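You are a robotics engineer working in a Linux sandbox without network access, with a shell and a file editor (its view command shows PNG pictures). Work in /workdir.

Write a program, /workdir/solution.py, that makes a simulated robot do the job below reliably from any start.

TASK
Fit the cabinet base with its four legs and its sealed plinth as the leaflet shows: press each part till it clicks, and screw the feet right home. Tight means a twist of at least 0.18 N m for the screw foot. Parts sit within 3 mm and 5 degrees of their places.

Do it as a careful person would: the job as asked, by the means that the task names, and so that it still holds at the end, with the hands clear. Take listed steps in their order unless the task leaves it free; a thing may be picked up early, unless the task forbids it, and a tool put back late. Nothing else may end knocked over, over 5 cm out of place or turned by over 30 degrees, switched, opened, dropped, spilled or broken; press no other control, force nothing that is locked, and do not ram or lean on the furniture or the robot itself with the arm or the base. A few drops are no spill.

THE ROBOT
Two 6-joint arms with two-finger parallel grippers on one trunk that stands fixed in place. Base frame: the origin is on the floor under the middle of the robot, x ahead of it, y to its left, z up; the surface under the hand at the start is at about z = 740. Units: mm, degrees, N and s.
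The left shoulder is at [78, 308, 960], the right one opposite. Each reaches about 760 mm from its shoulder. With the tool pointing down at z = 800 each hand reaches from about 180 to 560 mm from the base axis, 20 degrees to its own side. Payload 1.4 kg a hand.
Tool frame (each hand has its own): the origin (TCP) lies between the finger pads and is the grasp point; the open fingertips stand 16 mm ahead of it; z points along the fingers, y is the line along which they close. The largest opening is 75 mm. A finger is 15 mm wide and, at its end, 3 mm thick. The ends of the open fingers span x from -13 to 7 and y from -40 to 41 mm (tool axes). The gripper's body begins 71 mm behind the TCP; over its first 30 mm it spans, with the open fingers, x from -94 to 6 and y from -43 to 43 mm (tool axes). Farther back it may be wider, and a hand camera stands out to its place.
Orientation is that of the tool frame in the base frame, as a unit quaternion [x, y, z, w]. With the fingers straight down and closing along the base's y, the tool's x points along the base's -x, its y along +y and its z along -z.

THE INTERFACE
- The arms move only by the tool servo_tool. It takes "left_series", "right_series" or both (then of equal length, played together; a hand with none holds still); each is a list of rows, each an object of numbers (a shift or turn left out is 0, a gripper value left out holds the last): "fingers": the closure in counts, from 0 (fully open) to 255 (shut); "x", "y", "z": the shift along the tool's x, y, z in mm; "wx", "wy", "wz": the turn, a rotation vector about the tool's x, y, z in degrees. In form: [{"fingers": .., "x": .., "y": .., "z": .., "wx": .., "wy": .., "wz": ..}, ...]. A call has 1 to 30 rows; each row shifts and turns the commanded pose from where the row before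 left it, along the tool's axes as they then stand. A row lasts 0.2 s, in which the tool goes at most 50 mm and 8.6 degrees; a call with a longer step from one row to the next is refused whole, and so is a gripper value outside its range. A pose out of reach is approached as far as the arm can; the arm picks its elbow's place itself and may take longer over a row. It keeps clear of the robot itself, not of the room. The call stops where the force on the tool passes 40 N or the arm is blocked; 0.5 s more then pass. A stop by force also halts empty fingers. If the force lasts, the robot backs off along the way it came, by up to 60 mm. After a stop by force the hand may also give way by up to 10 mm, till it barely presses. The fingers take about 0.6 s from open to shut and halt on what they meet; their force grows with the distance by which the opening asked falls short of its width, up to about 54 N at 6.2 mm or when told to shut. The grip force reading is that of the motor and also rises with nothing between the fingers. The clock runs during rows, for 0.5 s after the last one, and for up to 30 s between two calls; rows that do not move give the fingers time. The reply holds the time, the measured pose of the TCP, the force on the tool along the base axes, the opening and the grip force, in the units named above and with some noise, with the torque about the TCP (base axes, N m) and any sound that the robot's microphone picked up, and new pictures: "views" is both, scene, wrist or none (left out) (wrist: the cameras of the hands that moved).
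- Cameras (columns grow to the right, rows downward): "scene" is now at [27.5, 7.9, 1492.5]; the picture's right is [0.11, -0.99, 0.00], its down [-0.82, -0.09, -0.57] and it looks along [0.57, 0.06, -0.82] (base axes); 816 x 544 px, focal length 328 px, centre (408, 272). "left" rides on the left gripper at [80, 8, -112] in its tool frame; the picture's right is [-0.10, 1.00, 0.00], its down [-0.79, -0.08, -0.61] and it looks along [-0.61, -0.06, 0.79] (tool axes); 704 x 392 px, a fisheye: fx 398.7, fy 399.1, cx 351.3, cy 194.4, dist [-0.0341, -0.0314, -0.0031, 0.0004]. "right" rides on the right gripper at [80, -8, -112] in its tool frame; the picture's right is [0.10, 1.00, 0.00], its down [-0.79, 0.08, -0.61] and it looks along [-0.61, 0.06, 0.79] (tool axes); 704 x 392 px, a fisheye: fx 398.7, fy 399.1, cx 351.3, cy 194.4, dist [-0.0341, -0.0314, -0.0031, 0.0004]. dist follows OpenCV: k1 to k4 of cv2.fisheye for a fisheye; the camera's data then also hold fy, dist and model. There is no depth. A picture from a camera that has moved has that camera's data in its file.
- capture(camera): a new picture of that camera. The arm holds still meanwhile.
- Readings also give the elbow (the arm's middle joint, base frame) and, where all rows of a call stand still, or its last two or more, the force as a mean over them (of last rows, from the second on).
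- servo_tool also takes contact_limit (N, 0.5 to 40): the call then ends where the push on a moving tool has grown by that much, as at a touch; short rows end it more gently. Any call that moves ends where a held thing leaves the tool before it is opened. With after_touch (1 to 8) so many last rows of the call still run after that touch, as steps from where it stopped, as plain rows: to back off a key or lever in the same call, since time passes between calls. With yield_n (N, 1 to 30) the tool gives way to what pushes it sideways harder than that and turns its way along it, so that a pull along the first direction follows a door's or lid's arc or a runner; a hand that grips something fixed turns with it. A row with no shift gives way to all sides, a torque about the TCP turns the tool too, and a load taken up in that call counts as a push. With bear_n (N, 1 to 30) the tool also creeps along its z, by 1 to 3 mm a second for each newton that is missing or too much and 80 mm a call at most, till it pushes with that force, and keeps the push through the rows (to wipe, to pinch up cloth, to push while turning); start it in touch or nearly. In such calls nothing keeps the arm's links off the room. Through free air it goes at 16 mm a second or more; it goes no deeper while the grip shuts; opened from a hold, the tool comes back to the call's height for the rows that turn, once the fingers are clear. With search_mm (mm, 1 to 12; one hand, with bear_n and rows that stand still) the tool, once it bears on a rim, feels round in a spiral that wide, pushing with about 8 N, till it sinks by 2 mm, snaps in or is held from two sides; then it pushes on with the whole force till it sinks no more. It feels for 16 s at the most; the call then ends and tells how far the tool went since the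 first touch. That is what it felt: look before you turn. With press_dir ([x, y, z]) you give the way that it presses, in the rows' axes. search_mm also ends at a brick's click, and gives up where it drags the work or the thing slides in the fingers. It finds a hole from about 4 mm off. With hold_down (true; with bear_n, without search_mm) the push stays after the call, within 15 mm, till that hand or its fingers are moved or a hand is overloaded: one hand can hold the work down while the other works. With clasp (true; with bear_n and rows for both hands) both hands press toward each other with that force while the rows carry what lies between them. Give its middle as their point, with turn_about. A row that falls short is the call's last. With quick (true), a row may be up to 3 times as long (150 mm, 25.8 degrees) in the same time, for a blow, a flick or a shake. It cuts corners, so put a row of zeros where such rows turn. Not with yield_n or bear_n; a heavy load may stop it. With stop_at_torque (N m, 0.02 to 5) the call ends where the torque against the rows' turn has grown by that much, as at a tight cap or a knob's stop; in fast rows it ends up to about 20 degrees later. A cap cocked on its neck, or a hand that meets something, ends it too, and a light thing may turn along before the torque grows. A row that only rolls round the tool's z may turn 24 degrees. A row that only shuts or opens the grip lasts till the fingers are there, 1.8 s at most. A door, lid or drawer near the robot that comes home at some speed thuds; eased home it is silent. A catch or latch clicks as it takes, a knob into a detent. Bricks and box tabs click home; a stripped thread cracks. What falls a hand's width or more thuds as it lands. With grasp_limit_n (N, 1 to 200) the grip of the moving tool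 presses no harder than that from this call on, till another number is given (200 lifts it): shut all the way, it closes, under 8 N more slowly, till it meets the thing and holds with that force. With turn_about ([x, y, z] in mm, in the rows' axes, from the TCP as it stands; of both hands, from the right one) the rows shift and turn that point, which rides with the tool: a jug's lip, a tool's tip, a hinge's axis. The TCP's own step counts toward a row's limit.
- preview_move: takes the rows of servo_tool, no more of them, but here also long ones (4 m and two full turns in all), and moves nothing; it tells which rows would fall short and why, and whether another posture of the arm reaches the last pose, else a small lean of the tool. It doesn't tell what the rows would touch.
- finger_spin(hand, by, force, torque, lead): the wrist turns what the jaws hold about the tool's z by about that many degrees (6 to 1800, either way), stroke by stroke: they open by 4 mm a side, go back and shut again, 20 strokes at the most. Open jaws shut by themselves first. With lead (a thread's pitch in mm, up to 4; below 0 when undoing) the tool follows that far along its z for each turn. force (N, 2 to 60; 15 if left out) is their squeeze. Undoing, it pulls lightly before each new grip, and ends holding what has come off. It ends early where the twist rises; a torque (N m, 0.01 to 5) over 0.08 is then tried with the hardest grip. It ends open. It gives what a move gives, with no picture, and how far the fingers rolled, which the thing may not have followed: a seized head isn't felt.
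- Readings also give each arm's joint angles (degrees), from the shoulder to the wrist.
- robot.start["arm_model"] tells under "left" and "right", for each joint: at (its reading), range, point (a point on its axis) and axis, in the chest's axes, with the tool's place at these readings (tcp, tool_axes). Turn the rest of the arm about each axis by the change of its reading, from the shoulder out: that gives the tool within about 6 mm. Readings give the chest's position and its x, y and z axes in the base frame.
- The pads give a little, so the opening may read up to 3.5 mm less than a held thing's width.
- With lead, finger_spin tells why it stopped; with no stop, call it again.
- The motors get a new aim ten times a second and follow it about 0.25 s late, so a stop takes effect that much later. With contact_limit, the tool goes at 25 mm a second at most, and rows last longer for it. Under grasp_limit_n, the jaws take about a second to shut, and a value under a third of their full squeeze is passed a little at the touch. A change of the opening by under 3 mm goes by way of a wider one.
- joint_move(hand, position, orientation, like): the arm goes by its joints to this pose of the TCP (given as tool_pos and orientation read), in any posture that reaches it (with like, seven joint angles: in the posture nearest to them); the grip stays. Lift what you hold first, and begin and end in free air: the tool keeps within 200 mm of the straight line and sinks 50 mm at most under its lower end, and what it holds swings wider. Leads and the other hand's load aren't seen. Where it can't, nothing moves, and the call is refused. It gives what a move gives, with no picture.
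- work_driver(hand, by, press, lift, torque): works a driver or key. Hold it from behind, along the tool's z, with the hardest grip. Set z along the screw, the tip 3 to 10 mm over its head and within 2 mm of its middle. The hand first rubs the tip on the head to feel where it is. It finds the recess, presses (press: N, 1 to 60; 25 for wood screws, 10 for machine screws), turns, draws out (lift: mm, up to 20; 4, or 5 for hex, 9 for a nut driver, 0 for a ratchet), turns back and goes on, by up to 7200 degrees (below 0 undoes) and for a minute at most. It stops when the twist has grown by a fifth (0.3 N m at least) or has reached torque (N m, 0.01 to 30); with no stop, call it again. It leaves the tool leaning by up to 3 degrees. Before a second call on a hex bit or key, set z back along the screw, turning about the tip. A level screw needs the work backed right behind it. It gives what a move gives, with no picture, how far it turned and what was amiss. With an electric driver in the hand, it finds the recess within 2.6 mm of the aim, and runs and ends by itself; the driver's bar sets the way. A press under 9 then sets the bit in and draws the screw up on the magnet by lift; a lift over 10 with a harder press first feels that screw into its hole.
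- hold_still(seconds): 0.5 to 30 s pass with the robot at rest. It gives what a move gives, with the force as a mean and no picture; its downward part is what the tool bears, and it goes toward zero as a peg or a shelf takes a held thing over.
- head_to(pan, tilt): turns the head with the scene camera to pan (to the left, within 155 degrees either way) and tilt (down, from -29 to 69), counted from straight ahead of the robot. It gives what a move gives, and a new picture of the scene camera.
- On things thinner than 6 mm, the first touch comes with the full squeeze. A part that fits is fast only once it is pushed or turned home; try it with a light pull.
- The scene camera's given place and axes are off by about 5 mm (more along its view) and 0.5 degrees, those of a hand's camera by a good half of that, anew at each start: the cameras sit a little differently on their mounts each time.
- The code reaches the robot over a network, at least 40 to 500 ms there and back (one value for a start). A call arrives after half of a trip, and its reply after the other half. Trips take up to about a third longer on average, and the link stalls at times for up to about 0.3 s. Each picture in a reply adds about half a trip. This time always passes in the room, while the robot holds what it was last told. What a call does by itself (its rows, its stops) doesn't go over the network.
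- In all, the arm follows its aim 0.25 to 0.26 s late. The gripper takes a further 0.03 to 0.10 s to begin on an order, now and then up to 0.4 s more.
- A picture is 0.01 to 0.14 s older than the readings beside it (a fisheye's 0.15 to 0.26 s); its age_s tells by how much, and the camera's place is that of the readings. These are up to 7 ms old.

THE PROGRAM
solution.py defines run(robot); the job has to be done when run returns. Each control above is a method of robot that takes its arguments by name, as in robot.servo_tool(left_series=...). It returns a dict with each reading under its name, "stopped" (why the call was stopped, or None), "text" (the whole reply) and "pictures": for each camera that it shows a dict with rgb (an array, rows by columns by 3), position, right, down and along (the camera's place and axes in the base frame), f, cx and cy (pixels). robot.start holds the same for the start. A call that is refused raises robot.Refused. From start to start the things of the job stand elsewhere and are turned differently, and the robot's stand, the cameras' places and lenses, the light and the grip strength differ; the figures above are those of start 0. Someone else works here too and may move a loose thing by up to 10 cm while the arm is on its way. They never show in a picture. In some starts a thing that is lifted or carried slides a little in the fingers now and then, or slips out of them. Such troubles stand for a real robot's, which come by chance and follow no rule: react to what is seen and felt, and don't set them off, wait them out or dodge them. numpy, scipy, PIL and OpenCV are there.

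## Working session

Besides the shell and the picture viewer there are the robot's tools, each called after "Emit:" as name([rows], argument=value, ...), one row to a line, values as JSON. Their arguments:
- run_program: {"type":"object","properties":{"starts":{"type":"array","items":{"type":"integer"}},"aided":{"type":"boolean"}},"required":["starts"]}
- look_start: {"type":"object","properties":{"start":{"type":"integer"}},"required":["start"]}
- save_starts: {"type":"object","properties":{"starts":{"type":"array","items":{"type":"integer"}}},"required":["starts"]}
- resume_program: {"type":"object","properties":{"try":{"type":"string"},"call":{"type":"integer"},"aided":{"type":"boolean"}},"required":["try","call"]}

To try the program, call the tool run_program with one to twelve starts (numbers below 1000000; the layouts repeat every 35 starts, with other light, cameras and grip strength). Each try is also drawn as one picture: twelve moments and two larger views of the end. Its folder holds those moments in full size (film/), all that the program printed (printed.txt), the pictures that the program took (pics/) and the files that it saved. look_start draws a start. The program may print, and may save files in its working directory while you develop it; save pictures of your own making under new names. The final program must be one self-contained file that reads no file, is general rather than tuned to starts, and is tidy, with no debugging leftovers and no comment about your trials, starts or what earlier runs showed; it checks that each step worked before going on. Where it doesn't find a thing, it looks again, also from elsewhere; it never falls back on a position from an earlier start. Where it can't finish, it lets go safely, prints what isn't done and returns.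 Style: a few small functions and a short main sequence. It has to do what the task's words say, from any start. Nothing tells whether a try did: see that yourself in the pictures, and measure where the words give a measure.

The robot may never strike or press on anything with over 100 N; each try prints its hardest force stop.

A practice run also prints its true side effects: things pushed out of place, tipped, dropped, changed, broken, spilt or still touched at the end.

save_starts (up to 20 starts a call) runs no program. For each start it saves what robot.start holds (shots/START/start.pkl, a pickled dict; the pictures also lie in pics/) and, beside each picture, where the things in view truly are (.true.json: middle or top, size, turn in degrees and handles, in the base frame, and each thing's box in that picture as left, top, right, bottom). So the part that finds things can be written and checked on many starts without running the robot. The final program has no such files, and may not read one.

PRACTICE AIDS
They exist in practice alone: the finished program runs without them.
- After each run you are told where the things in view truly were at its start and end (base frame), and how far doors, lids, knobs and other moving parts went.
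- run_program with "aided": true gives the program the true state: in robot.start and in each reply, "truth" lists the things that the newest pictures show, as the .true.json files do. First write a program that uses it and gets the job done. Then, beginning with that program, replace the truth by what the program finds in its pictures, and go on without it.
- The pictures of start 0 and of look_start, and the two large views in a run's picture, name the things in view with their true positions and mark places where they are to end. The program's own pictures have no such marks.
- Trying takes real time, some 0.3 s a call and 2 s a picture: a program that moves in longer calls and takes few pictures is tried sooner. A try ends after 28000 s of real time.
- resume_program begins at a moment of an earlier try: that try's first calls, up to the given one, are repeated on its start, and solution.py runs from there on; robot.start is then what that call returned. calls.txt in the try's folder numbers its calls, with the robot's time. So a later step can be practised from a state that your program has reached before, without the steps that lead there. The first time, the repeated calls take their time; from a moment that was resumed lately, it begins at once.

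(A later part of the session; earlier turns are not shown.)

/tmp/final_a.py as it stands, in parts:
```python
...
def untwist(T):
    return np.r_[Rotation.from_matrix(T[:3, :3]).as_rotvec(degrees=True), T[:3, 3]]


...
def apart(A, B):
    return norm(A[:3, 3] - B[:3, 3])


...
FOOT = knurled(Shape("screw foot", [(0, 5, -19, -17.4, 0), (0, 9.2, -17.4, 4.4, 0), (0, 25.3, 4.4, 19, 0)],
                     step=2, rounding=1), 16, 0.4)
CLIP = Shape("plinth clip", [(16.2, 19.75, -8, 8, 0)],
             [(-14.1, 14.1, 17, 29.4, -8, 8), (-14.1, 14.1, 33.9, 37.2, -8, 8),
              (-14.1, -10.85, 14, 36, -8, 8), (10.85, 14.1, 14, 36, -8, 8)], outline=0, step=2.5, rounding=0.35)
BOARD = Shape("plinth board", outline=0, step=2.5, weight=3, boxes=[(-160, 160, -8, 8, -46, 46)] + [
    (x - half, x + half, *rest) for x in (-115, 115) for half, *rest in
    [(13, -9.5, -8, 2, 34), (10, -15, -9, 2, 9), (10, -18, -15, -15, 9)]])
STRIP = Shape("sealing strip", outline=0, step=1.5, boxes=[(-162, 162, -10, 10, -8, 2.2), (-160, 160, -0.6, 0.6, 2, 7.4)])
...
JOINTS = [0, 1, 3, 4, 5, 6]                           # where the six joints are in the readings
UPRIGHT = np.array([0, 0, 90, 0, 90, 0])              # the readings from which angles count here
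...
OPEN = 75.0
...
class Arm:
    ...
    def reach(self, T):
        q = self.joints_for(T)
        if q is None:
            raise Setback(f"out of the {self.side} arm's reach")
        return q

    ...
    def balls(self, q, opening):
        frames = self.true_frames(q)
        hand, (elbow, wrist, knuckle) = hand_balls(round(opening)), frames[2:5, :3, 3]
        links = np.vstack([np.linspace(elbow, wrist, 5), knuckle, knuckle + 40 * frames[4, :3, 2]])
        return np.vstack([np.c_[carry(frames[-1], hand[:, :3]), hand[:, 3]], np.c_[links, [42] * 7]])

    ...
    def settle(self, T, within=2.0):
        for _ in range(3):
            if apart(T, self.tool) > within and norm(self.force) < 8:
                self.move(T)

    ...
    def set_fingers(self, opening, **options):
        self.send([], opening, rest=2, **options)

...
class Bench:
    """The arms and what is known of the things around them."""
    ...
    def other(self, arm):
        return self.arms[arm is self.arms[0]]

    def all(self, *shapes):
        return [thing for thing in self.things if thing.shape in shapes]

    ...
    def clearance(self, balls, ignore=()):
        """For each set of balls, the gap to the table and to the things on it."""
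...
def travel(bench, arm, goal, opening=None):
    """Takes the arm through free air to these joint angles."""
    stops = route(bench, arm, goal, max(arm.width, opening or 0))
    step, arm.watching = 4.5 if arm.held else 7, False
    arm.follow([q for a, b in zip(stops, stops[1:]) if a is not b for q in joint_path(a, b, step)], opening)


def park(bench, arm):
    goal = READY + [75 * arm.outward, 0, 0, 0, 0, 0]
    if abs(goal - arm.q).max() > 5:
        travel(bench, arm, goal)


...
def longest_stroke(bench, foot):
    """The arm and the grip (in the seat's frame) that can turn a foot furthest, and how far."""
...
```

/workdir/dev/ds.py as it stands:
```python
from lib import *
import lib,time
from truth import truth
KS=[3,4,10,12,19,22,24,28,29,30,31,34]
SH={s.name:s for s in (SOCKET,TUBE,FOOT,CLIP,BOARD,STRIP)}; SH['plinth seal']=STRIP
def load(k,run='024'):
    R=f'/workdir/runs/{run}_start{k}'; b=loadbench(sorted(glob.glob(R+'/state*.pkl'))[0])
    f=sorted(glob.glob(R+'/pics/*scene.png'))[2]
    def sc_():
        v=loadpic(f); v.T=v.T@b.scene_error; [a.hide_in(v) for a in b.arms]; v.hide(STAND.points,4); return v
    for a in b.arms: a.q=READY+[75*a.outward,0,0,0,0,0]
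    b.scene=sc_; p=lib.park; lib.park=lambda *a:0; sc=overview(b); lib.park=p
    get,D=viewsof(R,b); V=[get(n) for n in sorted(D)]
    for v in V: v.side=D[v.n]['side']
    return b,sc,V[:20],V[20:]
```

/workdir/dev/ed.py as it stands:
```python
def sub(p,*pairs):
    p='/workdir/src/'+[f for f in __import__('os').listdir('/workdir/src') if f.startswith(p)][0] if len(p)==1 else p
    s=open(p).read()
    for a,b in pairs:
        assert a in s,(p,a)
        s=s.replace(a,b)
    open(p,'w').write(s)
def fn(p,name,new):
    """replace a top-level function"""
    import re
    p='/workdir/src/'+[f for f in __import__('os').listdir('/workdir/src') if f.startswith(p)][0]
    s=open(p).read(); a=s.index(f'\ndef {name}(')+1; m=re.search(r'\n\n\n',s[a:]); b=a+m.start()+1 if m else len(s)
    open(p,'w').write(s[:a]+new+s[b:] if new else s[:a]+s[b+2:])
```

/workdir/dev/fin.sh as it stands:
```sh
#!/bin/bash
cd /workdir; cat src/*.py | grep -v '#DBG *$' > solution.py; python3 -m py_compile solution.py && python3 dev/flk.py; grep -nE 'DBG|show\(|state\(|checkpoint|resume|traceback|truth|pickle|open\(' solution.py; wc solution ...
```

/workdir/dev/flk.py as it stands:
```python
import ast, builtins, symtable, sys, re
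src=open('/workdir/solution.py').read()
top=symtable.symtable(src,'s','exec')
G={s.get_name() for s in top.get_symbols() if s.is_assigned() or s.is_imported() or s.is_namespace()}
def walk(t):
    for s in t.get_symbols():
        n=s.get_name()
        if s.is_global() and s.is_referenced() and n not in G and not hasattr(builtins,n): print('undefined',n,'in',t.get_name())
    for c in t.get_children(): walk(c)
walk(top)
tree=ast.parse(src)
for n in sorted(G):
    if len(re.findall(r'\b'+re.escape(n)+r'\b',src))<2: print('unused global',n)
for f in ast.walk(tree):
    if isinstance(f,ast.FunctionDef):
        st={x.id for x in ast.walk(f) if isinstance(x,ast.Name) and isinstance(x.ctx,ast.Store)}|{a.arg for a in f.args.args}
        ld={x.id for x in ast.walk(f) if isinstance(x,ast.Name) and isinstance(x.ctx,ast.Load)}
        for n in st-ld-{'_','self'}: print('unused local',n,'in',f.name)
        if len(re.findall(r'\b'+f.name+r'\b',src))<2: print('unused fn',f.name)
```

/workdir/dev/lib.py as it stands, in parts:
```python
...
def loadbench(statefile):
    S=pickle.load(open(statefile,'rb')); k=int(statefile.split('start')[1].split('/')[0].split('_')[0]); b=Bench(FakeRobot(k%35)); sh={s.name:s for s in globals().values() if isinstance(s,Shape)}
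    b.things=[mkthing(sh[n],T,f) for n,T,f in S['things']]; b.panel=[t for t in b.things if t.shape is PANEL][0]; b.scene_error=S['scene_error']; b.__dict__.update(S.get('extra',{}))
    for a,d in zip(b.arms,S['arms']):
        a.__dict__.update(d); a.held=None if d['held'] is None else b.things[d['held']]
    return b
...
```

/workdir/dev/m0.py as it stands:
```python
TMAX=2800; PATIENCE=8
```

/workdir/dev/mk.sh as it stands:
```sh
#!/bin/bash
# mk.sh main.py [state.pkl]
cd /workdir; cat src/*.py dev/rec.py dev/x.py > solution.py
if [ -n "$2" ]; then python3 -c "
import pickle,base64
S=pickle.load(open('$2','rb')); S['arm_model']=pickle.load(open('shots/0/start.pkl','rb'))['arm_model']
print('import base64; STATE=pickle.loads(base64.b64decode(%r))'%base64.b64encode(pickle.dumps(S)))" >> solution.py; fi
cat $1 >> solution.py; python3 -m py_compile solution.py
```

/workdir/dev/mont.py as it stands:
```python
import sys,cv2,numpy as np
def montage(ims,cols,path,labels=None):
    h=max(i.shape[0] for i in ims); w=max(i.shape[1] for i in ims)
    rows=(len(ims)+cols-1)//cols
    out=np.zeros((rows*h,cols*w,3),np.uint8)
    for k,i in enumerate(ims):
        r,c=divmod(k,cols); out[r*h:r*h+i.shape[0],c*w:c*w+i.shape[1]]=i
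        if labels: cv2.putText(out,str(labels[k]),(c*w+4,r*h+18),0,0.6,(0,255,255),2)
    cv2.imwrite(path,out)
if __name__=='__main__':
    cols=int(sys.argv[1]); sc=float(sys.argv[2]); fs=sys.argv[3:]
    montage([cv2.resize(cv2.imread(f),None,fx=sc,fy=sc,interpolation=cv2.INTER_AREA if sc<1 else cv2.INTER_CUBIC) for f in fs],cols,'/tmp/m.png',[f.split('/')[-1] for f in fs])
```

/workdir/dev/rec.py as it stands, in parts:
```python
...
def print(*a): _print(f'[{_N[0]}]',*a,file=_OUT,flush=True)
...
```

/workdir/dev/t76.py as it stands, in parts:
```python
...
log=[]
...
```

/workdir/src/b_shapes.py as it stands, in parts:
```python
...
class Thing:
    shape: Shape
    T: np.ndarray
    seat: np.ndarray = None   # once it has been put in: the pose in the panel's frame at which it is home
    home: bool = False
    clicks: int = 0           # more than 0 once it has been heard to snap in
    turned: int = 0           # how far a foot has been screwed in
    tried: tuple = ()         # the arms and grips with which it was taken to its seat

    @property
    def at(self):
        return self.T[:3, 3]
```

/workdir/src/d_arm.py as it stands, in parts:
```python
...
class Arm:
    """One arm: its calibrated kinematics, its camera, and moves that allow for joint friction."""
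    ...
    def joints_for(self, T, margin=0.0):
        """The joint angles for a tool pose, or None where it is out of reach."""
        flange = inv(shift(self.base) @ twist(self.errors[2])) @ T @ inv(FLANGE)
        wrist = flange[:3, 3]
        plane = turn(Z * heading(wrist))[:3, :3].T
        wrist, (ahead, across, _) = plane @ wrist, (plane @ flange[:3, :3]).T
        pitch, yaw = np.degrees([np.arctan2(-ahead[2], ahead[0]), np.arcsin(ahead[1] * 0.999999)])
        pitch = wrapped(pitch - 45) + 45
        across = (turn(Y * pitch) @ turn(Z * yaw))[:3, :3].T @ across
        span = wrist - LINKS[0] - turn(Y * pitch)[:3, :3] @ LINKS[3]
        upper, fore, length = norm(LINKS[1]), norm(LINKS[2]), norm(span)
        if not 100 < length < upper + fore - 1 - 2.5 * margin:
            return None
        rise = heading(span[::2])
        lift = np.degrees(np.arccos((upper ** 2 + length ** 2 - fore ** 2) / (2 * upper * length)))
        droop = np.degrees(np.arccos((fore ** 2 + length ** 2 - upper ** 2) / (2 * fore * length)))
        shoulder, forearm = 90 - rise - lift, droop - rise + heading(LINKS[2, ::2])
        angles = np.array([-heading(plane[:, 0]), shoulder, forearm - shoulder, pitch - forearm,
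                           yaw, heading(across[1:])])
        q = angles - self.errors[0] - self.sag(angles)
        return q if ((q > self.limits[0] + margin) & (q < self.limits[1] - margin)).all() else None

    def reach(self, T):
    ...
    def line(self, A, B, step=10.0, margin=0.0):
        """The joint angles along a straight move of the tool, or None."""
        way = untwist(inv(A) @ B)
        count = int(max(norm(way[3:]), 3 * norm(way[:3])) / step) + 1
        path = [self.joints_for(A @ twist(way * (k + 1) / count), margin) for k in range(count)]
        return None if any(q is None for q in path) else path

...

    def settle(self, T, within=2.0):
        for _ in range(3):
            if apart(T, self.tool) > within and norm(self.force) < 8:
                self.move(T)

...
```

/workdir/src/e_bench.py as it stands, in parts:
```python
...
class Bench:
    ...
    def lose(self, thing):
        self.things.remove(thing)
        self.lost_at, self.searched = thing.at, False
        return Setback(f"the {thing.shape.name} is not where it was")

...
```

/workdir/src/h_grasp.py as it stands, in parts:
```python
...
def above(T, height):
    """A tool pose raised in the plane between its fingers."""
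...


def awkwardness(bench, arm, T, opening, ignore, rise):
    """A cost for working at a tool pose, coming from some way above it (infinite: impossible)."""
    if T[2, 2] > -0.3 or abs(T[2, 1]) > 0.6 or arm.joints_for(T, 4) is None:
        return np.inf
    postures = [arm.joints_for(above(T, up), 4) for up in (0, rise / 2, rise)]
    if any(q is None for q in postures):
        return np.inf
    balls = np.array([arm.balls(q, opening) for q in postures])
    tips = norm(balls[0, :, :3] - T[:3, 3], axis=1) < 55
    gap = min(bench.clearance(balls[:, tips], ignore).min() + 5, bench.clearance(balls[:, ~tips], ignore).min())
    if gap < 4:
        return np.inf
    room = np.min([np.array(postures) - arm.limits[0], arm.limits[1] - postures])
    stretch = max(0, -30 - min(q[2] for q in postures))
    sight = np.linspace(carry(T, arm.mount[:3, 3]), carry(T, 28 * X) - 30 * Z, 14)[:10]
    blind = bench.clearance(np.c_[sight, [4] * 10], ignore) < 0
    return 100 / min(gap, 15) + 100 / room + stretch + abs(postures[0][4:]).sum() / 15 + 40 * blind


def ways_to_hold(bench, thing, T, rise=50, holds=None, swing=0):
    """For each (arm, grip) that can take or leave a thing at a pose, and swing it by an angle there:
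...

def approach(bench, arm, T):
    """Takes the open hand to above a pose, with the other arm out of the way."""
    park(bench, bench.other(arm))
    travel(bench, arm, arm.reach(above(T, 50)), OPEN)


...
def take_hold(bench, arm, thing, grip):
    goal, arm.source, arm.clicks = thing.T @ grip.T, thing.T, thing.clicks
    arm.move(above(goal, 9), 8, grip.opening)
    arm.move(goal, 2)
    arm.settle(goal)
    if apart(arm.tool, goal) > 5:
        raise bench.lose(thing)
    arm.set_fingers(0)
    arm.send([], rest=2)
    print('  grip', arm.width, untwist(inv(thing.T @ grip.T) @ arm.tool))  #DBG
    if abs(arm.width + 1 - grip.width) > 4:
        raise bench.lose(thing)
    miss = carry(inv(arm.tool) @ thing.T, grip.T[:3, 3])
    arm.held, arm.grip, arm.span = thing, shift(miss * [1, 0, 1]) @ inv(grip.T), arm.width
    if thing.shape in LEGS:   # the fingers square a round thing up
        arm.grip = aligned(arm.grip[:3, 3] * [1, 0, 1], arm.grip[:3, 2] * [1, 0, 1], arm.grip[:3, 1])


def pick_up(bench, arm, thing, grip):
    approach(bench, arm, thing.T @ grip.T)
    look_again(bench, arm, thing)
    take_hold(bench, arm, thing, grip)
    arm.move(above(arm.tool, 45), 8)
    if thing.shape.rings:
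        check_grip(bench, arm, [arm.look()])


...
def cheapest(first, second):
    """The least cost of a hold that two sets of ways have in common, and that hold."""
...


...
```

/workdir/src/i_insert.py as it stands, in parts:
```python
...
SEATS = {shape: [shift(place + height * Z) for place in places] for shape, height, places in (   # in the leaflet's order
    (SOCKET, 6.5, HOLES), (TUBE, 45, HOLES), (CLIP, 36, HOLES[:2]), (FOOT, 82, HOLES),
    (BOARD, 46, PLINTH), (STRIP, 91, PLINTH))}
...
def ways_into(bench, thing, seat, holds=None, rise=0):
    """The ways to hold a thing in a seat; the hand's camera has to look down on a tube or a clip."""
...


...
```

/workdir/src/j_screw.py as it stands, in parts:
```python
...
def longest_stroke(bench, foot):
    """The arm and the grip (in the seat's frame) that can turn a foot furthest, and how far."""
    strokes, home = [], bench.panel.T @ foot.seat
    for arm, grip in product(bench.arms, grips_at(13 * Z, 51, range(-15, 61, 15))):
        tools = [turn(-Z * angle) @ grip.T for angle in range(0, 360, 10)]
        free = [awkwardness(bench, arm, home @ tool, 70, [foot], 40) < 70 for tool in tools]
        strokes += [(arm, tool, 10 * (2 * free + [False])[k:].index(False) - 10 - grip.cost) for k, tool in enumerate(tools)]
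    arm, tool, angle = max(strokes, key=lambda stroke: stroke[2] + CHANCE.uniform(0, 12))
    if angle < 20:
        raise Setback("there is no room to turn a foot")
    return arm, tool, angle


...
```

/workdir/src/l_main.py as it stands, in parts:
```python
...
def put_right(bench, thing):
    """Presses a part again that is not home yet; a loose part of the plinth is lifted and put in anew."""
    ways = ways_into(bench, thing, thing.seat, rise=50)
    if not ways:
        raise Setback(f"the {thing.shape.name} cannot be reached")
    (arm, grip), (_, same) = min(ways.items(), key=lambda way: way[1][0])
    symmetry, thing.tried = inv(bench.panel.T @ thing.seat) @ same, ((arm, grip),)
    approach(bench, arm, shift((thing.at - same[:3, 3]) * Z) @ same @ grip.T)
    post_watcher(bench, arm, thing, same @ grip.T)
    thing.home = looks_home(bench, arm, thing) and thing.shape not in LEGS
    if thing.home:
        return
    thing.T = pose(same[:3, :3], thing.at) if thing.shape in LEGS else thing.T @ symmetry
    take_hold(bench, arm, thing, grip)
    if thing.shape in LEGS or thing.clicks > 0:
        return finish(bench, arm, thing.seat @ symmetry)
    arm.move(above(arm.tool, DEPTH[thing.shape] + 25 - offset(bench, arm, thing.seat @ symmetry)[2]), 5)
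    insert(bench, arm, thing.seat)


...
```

View /tmp/m.png

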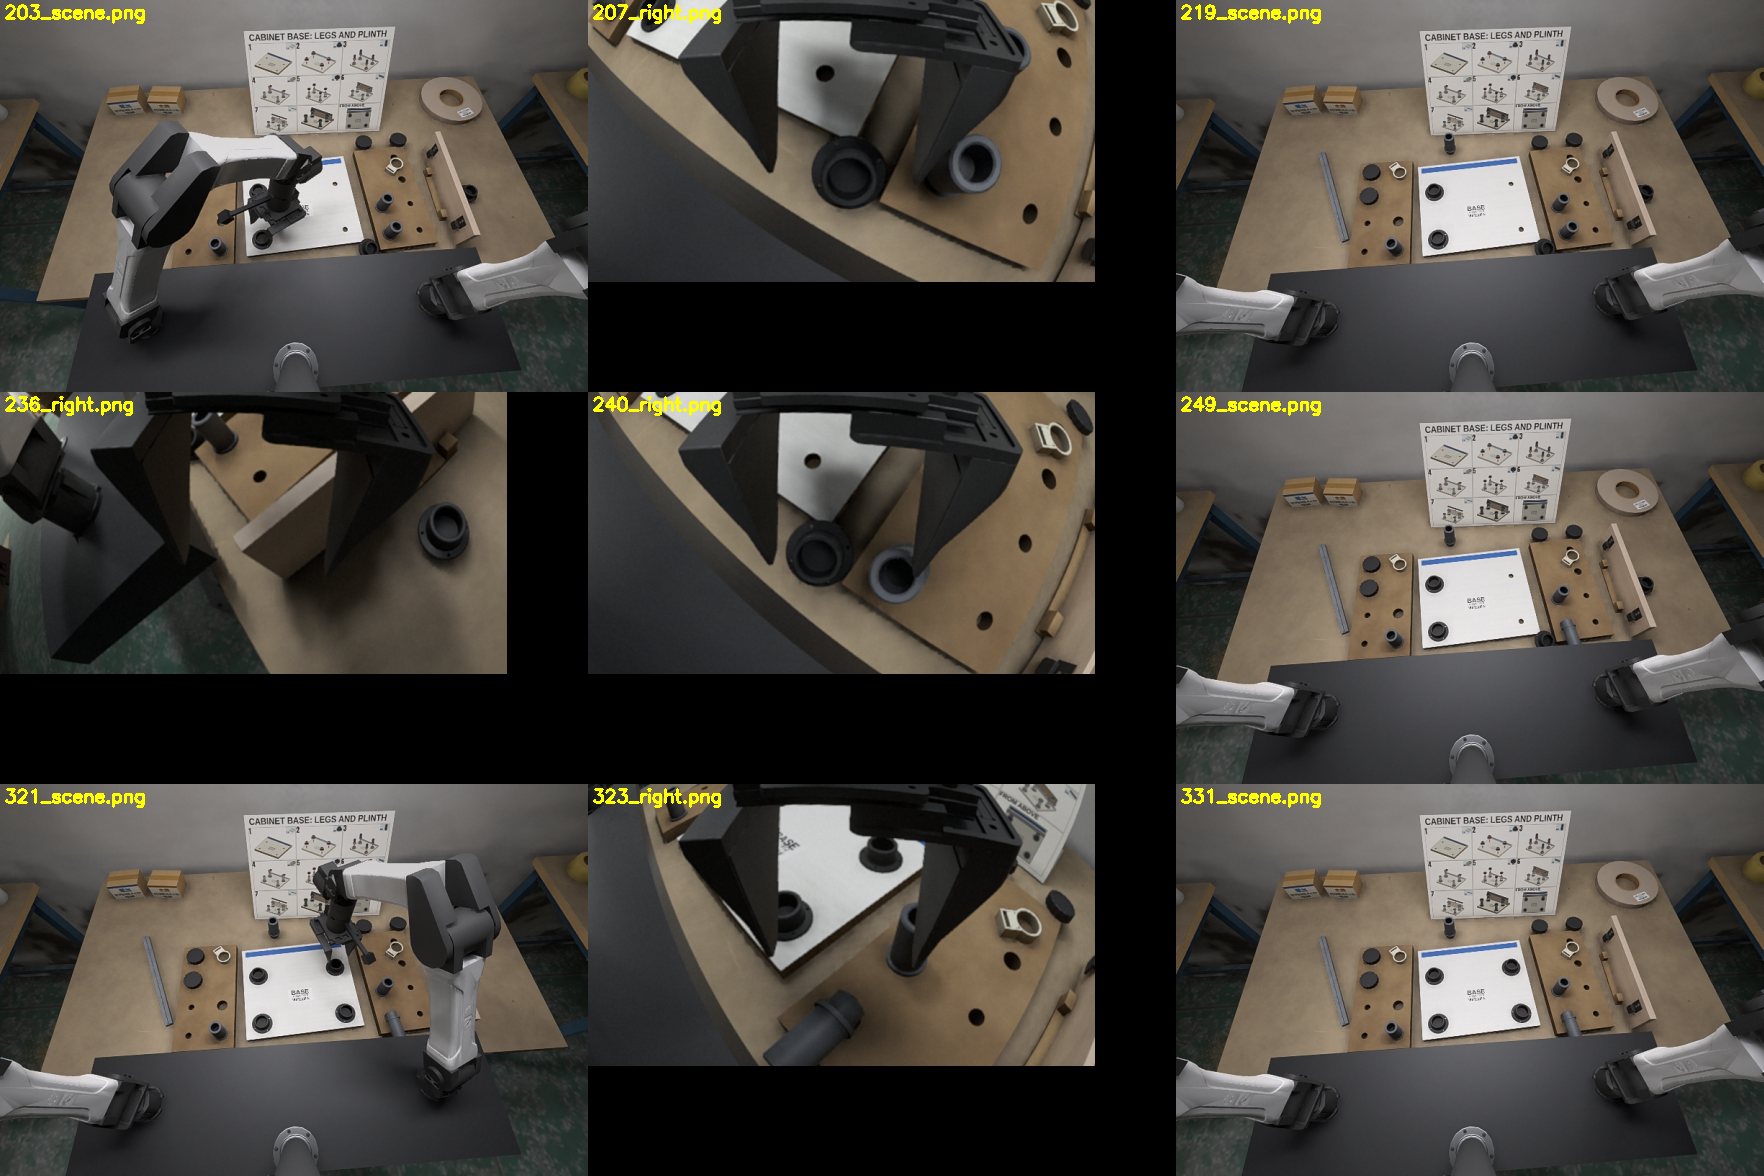

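```bash
cd /workdir/dev; cp -r ../src /tmp/src_a; python - <<'E'
from ed import *
sub('d',("""        return q if ((q > self.limits[0] + margin) & (q < self.limits[1] - margin)).all() else None
""","""        return q if self.room(q) > margin else None

    def room(self, q):
        \"\"\"How far the joints are from their limits, both as they read and as they truly stand.\"\"\"
        both = np.array([q, q + self.errors[0]])
        return min((both - self.limits[0]).min(), (self.limits[1] - both).min())
"""),
("""    def settle(self, T, within=2.0):
        for _ in range(3):
            if apart(T, self.tool) > within and norm(self.force) < 8:
""","""    def settle(self, T):
        \"\"\"Brings the tool close to a pose, unless it comes down on something.\"\"\"
        for _ in range(3):
            if apart(T, self.tool) > 2 and self.force[2] < 7:
"""))
sub('b',("""    tried: tuple = ()  ""","""    misses: int = 0           # how often it was not found where it should be
    tried: tuple = ()  """))
sub('e',("""        self.things.remove(thing)
        self.lost_at, self.searched = thing.at, False
""","""        \"\"\"Forgets a thing that was missed; one that has been put in its seat only at the third time.\"\"\"
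        thing.misses += 1
        if thing.seat is None or thing.misses > 2:
            self.things.remove(thing)
            self.lost_at, self.searched = thing.at, False
"""))
sub('h',("""    room = np.min([np.array(postures) - arm.limits[0], arm.limits[1] - postures])
""","""    room = min(map(arm.room, postures))
"""),
("    approach(bench, arm, thing.T @ grip.T)\n","    approach(bench, arm, thing.T, grip)\n"))
fn('h','approach','''def approach(bench, arm, T, grip):
    """Takes the hand to above a grip, with the other arm out of the way; it opens wide where there is room."""
    goal = arm.reach(above(T @ grip.T, 50))
    opening = OPEN if bench.clearance([arm.balls(goal, OPEN)])[0] > 10 else grip.opening
    park(bench, bench.other(arm))
    if arm.width > opening + 3:
        arm.set_fingers(opening)
    travel(bench, arm, goal, opening)
''')
sub('l',("@ same @ grip.T)\n    post_watcher","@ same, grip)\n    post_watcher"))
sub('j',("CHANCE.uniform(0, 12))","CHANCE.uniform(0, 12 + 80 * foot.misses))"),
("""        arm.set_fingers(0)
        print('  foot', foot.turned,""","""        if apart(arm.tool, foot.T @ tool) < 8:
            arm.set_fingers(0)
        print('  foot', untwist(inv(foot.T @ tool) @ arm.tool)[3:], foot.turned,"""))
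E
diff -r /tmp/src_a ../src; grep -n 'settle(' ../src/*.py; cat dry.py
```

```text
diff -r /tmp/src_a/b_shapes.py ../src/b_shapes.py
141a142
>     misses: int = 0           # how often it was not found where it should be
diff -r /tmp/src_a/d_arm.py ../src/d_arm.py
111c111,116
<         return q if ((q > self.limits[0] + margin) & (q < self.limits[1] - margin)).all() else None
---
>         return q if self.room(q) > margin else None
> 
>     def room(self, q):
>         """How far the joints are from their limits, both as they read and as they truly stand."""
>         both = np.array([q, q + self.errors[0]])
>         return min((both - self.limits[0]).min(), (self.limits[1] - both).min())
196c201,202
<     def settle(self, T, within=2.0):
---
>     def settle(self, T):
>         """Brings the tool close to a pose, unless it comes down on something."""
198c204
<             if apart(T, self.tool) > within and norm(self.force) < 8:
---
>             if apart(T, self.tool) > 2 and self.force[2] < 7:
diff -r /tmp/src_a/e_bench.py ../src/e_bench.py
33,34c33,37
<         self.things.remove(thing)
<         self.lost_at, self.searched = thing.at, False
---
>         """Forgets a thing that was missed; one that has been put in its seat only at the third time."""
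>         thing.misses += 1
>         if thing.seat is None or thing.misses > 2:
>             self.things.remove(thing)
>             self.lost_at, self.searched = thing.at, False
diff -r /tmp/src_a/h_grasp.py ../src/h_grasp.py
55c55
<     room = np.min([np.array(postures) - arm.limits[0], arm.limits[1] - postures])
---
>     room = min(map(arm.room, postures))
100,101c100,103
< def approach(bench, arm, T):
<     """Takes the open hand to above a pose, with the other arm out of the way."""
---
> def approach(bench, arm, T, grip):
>     """Takes the hand to above a grip, with the other arm out of the way; it opens wide where there is room."""
>     goal = arm.reach(above(T @ grip.T, 50))
>     opening = OPEN if bench.clearance([arm.balls(goal, OPEN)])[0] > 10 else grip.opening
103c105,107
<     travel(bench, arm, arm.reach(above(T, 50)), OPEN)
---
>     if arm.width > opening + 3:
>         arm.set_fingers(opening)
>     travel(bench, arm, goal, opening)
139c143
<     approach(bench, arm, thing.T @ grip.T)
---
>     approach(bench, arm, thing.T, grip)
diff -r /tmp/src_a/j_screw.py ../src/j_screw.py
53c53
<     arm, tool, angle = max(strokes, key=lambda stroke: stroke[2] + CHANCE.uniform(0, 12))
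---
>     arm, tool, angle = max(strokes, key=lambda stroke: stroke[2] + CHANCE.uniform(0, 12 + 80 * foot.misses))
90,91c90,92
<         arm.set_fingers(0)
<         print('  foot', foot.turned, arm.width, tr(FOOT, foot.at))  #DBG
---
>         if apart(arm.tool, foot.T @ tool) < 8:
>             arm.set_fingers(0)
>         print('  foot', untwist(inv(foot.T @ tool) @ arm.tool)[3:], foot.turned, arm.width, tr(FOOT, foot.at))  #DBG
diff -r /tmp/src_a/l_main.py ../src/l_main.py
113c113
<     approach(bench, arm, shift((thing.at - same[:3, 3]) * Z) @ same @ grip.T)
---
>     approach(bench, arm, shift((thing.at - same[:3, 3]) * Z) @ same, grip)
../src/d_arm.py:201:    def settle(self, T):
../src/h_grasp.py:128:    arm.settle(goal)
../src/j_screw.py:89:        arm.settle(foot.T @ tool)
from ds import *
import traceback
sh={s.name:s for s in list(globals().values()) if isinstance(s,Shape)}
k=int(sys.argv[1]); b,sc,C,V=load(k); b.things=[mkthing(sh[n],T,False) for n,T in pickle.load(open(f'/tmp/things{k}.pkl','rb'))]; b.panel=b.all(PANEL)[0]
for t in b.all(*COLOURS): t.T=resting(b,t).T
class R(FakeRobot):
    class Refused(Exception): pass
    n=0; rows=0
    def servo_tool(s,**kk):
        side='left' if 'left_series' in kk else 'right'; m=s.m[side]; a=b.arms[side=='right']; T=m.frames(m.q)[-1]; s.n+=1; s.rows+=len(kk[side+'_series'])
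        for row in kk[side+'_series']:
            T=T@twist([row.get(c,0) for c in ('wx','wy','wz','x','y','z')])
            if 'fingers' in row: m.width=max(75*(1-row['fingers']/255),s.w if row['fingers']==255 else 0)
        q=m.joints_for(T); m.q=a.aim.copy() if q is None else q; j=np.zeros(7); q=m.q-a.lean; j[JOINTS]=q*m.signs+UPRIGHT
        st=[f.name for f in traceback.extract_stack()]
        return {side+'_joint angles':j,side+'_tool_pos':m.frames(q)[-1,:3,3],side+'_grip_width':m.width,side+'_force':[0,0,0],side+'_torque':[0,0,.9*('wind' in st and CHANCE.random()<.3 and any(t.turned>1250 and not t.home for t in b.things))],'text':'snap'*('push' in st and a.held.shape not in(CLIP,BOARD)),'stopped':'x' if CHANCE.random()<.006 else None}
r=R(k); r.m={s:Arm(r,s) for s in('left','right')}; b.robot=r
for a in b.arms: r.m[a.side].errors[1]=-SAG; a.robot=r; a.q=r.m[a.side].q.copy(); a.aim=a.q.copy()
def look(a): v=copy(V[1]); v.free=np.ones_like(v.free); v.q=a.q; return a.register(v,a.width)
Arm.look=look; lib.fit=lambda v,s,T,*a,**k: Fit(T,.8,99,np.eye(6)); lib.likeliest=lambda v,s,T,*a,**k:[(-abs(untwist(inv(b.panel.T)@T)[2]),T)]
th=lib.take_hold
def take(b,a,t,g):
    r.w=g.width
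    try: th(b,a,t,g)
    except Setback: print(a.width,untwist(inv(t.T@g.T)@a.tool),a.aim-a.q,r.m[a.side].q-a.aim); raise
lib.take_hold=take; ALL=list(b.things)
def stock(b,s): b.things=list(ALL)
lib.take_stock=stock; lib.tr=lib.state=lib.checkpoint=lambda *a:0; lib.resume=lambda r,x:b; lib.PATIENCE=int(sys.argv[2]); lib.traceback=traceback
tt=lib.thread_takes; lib.thread_takes=lambda *a: tt(*a) or True
lib.print=lambda *a: str(a[0]).startswith((' ','pick','choose','plan')) or print(*a)
of=lib.offset; lib.offset=lambda *a: of(*a)*[.1,.1,1]; lib.best_fit=lambda f: list(f)[-1]
run(r); print(r.n,'calls',r.rows*.2+r.n*.8,'s')
```

```bash
cd /workdir/dev; python - <<'E'
from ed import *
sub('h',("""    opening = OPEN if bench.clearance([arm.balls(goal, OPEN)])[0] > 10 else grip.opening
""","""    wide, narrow = bench.clearance([arm.balls(goal, OPEN), arm.balls(goal, grip.opening)])
    opening = OPEN if wide > min(10, narrow - 1) else grip.opening
"""))
E
cat > t94.py <<'E'
from lib import *
import types
st=pickle.load(open('/workdir/shots/0/start.pkl','rb'))
b=Bench(types.SimpleNamespace(start=st))
out=[]; F=[]
for d in sorted(glob.glob('/workdir/runs/02[6-9]_*')+glob.glob('/workdir/runs/03[013]_*')):
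    ss=sorted(glob.glob(d+'/state*.pkl'))
    if not ss or not os.path.exists(d+'/log.pkl'): continue
    S=pickle.load(open(ss[0],'rb')); L,V=pickle.load(open(d+'/log.pkl','rb'))
    for a,A in zip(b.arms,S['arms']):
        q=(np.array([r[a.side+'_joint angles'] for n,k,r in L if n=='servo_tool'])[:,JOINTS]-UPRIGHT)*a.signs
        t=q+A['errors'][0]; i=abs(t[:,5]).argmax(); out.append((abs(t[i,5]).round(1),q[i,5],d[-12:],a.side))
        F+=[r[a.side+'_force'] for n,k,r in L if n=='servo_tool' and len(k.get(a.side+'_series',[]))>6 and r[a.side+'_grip_width']>65]
for o in sorted(out)[::-1][:12]: print(*o)
F=np.array(F); print(len(F),np.percentile(F[:,2],[50,99,99.9,100]),(norm(F,axis=1)>8).mean(),(F[:,2]>7).mean())
E
python t94.py; sed -n 1,25p t76.py | cut -c1-220
```

```text
117.8 -118.4 /029_start49 right
117.6 -116.3 /029_start49 left
117.1 -114.2 /031_start47 left
116.9 113.1 /027_start31 right
116.7 112.1 /031_start44 left
116.7 -113.9 /029_start46 right
116.6 -114.3 /031_start54 left
116.1 -112.6 /030_start68 right
116.0 -113.7 /031_start63 right
115.9 112.1 /030_start94 left
115.9 -113.6 s/026_start9 right
115.9 -113.7 /031_start44 right
10126 [0.   1.8  2.59 4.2 ] 0.0013825794983211535 0.0
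from scn import *
import lib,time
log=[]
def pu(b,a,t,g): log.append(f'{a.side[0]}{round(180-tilt(t.T@g.T))}w{g.width:.0f}'); a.held=t; a.grip=inv(g.T); a.width=g.width; a.source=t.T
def sd(b,a,T): log.append(f'>{round(180-tilt(T@inv(a.grip)))} T{round(tilt(T))}'); a.held.T=T; a.held=None
lib.pick_up=pu; lib.set_down=sd; lib.insert=lambda b,a,s:(log.append('IN'),setattr(a,'held',None)); lib.print=lambda *a: a[0]=='fetch' and log.append('fetch'); lib.drag_nearer=lambda *a: log.append('drag')
cases={'ce':(CLIP,turn(Y*90)@turn(Z*-8.4),8),'cb':(CLIP,turn(Y*90)@turn(Z*-90),8),'cf':(CLIP,turn(Y*180),8),'f180':(FOOT,turn(Y*180),10),'f90':(FOOT,turn(Y*90),10),'f52':(FOOT,turn(Y*52),10),'t180':(TUBE,turn(Y*180),4),'
R='/workdir/runs/'+sys.argv[1]; rng=np.random.default_rng(int(sys.argv[2]))
for c in sys.argv[3:]:
    shape,S,home=cases[c]
    for rep in range(3):
        b=next(b for b in map(loadbench,sorted(glob.glob(R+'/state*.pkl'))) if sum(t.home for t in b.things)==home)
        ts=b.all(shape); b.things=[t for t in b.things if t not in ts[1:]]; t=ts[0]
        for P in resting_places(b,t):
            if P[2,3]<775 and 230<P[0,3]<560 and abs(P[1,3])<480 and rng.random()<.5: break
        t.T=standing(shape,turn(Z*rng.uniform(0,360))@S,np.r_[P[:2,3],carry(P,shape.points)[:,2].min()]); at=t.at.round(); log.clear(); t0=time.time()
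        try: put_in(b,shape)
        except Setback as e: log.append(str(e))
        print(c,at,' '.join(log),round(time.time()-t0),flush=True)
```

```bash
cd /workdir/dev; sed -i 's/self.force\[2\] < 7:/self.force[2] < 5:/' ../src/d_arm.py; cat > t95.py <<'E'
from scn import *
import lib,time
lib.print=lambda *a:0
new=Arm.room; old=lambda s,q: min((q-s.limits[0]).min(),(s.limits[1]-q).min())
D=sorted(glob.glob('/workdir/runs/029_*')+glob.glob('/workdir/runs/03[01]_*'))[int(sys.argv[1])::2]
for d in D:
    ss=sorted(glob.glob(d+'/state*.pkl')); B=[loadbench(s) for s in ss]; line=[]
    for home,shape in((8,CLIP),(14,BOARD),(15,STRIP)):
        b=next((b for b in B if sum(t.home for t in b.things)==home and b.all(shape)),None)
        if b is None: continue
        for a in b.arms: a.errors[0][3]=6; a.errors[0][5]=5*np.sign(a.errors[0][5])
        t=b.all(shape)[0]; r=[]
        for f in(old,new):
            Arm.room=f; now=ways_to_hold(b,t,t.T); then=[ways_into(b,t,s) for s in SEATS[shape]]
            r.append(f'{len(now)}/{min(map(len,then))}/{min(cheapest(now,x)[0] for x in then):.0f}')
        line.append(shape.name[-5:]+' '+'>'.join(r))
        if shape is BOARD:
            s=[]
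            for t in b.all(FOOT):
                try: s.append(round(longest_stroke(b,t)[2]))
                except Setback: s.append(0)
            line.append(str(s))
    print(d[-11:],*line,flush=True)
E
(timeout 400 python t95.py 0 > /tmp/a0 2>&1 & timeout 400 python t95.py 1 > /tmp/a1 2>&1; wait); cat /tmp/a0 /tmp/a1
```

```text
029_start37  clip 22/30/26>21/28/28 board 31/48/40>30/42/41 [230, 232, 230, 242] strip 31/67/55>30/58/56
029_start42  clip 31/25/50>28/19/51 board 30/31/48>29/29/49 [210, 230, 162, 230] strip 22/48/165>22/45/165
029_start46  clip 24/33/37>23/33/37 board 34/55/26>33/54/28 [232, 130, 242, 220] strip 34/66/53>34/66/54
029_start50  clip 27/30/26>26/28/28 board 34/40/33>32/36/35 [242, 242, 220, 230] strip 42/55/71>42/50/72
029_start52  clip 21/27/30>19/26/32
029_start59  clip 32/33/29>31/29/30 board 36/52/26>34/48/28 [160, 232, 230, 60] strip 33/67/38>32/62/39
030_start38  clip 22/34/31>21/32/33
030_start57  clip 24/30/33>22/27/34 board 28/39/30>27/39/31 [220, 220, 242, 202] strip 31/55/134>30/52/134
030_start66  clip 6/24/inf>6/24/inf board 31/20/inf>29/20/inf [202, 232, 220, 232]
030_start68  clip 24/26/29>22/26/31 board 30/26/38>29/26/39 [242, 230, 220, 242] strip 29/42/94>28/42/94
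030_start84  clip 33/33/40>32/31/43 board 31/48/26>30/41/29 [232, 232, 212, 192] strip 30/63/97>29/57/99
030_start87  clip 24/27/30>22/26/33 board 31/30/48>29/26/48 [230, 232, 230, 232] strip 20/48/75>20/43/76
31_start101  clip 25/25/34>24/24/35 board 31/20/inf>30/20/inf [202, 220, 232, 232] strip 31/34/106>30/33/107
031_start36  clip 30/36/35>30/33/36 board 35/55/26>33/49/28 [230, 220, 232, 252] strip 32/65/49>31/62/50
031_start41  clip 28/22/44>23/22/45 board 29/12/49>28/12/49 [220, 232, 232, 192] strip 31/25/178>31/25/179
031_start47  clip 24/28/34>24/26/36 board 29/40/47>27/32/48 [232, 220, 220, 232] strip 28/55/52>28/46/61
031_start54  clip 32/27/38>29/24/40 board 29/36/37>28/33/38 [220, 232, 230, 230] strip 30/51/55>30/46/67
031_start63  clip 21/9/66>21/9/69 board 31/36/24>30/35/26 [232, 110, 110, 220] strip 32/42/80>31/40/81
029_start40  clip 17/23/36>17/23/37 board 29/16/89>28/16/89 [230, 230, 162, 232] strip 32/32/57>31/32/58
029_start43  clip 19/31/34>19/30/37 board 33/51/36>31/44/37 [230, 242, 220, 220] strip 30/63/63>28/55/64
029_start49  clip 35/34/34>34/33/35
029_start51  clip 19/21/31>18/21/34
029_start53  clip 25/36/32>24/33/33 board 37/59/31>34/52/32 [230, 230, 252, 142] strip 31/70/33>30/67/33
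029_start61  clip 27/30/26>26/27/28 board 31/47/36>30/41/37 [230, 220, 240, 230] strip 29/62/59>28/55/61
030_start45  clip 25/32/28>24/29/30 board 35/54/36>33/46/37 [220, 230, 242, 232] strip 32/65/44>32/60/45
030_start64  clip 23/20/47>23/20/47 board 25/12/inf>24/12/inf [202, 232, 232, 192] strip 26/26/147>26/26/148
030_start67  clip 25/34/25>24/33/26 board 31/55/27>30/49/29 [192, 232, 220, 220] strip 27/66/48>26/63/48
030_start69  clip 28/27/26>27/26/27 board 40/53/32>36/42/33 [242, 230, 230, 182] strip 31/55/154>30/54/155
030_start86  clip 19/21/31>18/21/34 board 33/24/46>32/24/47 [230, 212, 232, 172] strip 31/35/170>30/34/170
030_start94  clip 32/33/29>31/31/30 board 36/45/30>34/40/31 [242, 242, 220, 230] strip 33/60/48>32/55/49
031_start35  clip 9/13/43>9/13/43 board 23/46/inf>23/44/inf [98, 110, 232, 220] strip 17/49/38>17/47/39
031_start39
031_start44  clip 25/21/34>23/19/35 board 25/22/55>25/21/56 [202, 230, 220, 230] strip 40/33/131>40/33/133
031_start48  clip 26/8/40>25/8/41 board 28/9/46>27/9/46 [220, 230, 152, 220] strip 20/14/inf>20/14/inf
031_start60  clip 21/9/46>21/9/47 board 28/36/inf>27/35/inf [108, 230, 90, 230] strip 25/42/33>24/41/34
031_start73  clip 22/31/24>22/31/25 board 34/46/25>32/44/27 [230, 230, 242, 220] strip 25/64/108>24/61/108
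```

```bash
cd /workdir/dev; timeout 300 python dry.py 10 8 2>&1 | tail -4; cd ..; dev/fin.sh; echo 'TMAX=2600; PATIENCE=8' > dev/m0.py; dev/mk.sh dev/m0.py
```

```text
Setback: no leg socket is to be seen
5 ['run', 'work', 'fit_next', 'put_in', 'choose']
Not done: leg socket, leg tube, plinth clip, screw foot, plinth board, sealing strip
85 calls 184.2 s
  2172  14161 105309 solution.py
0
```

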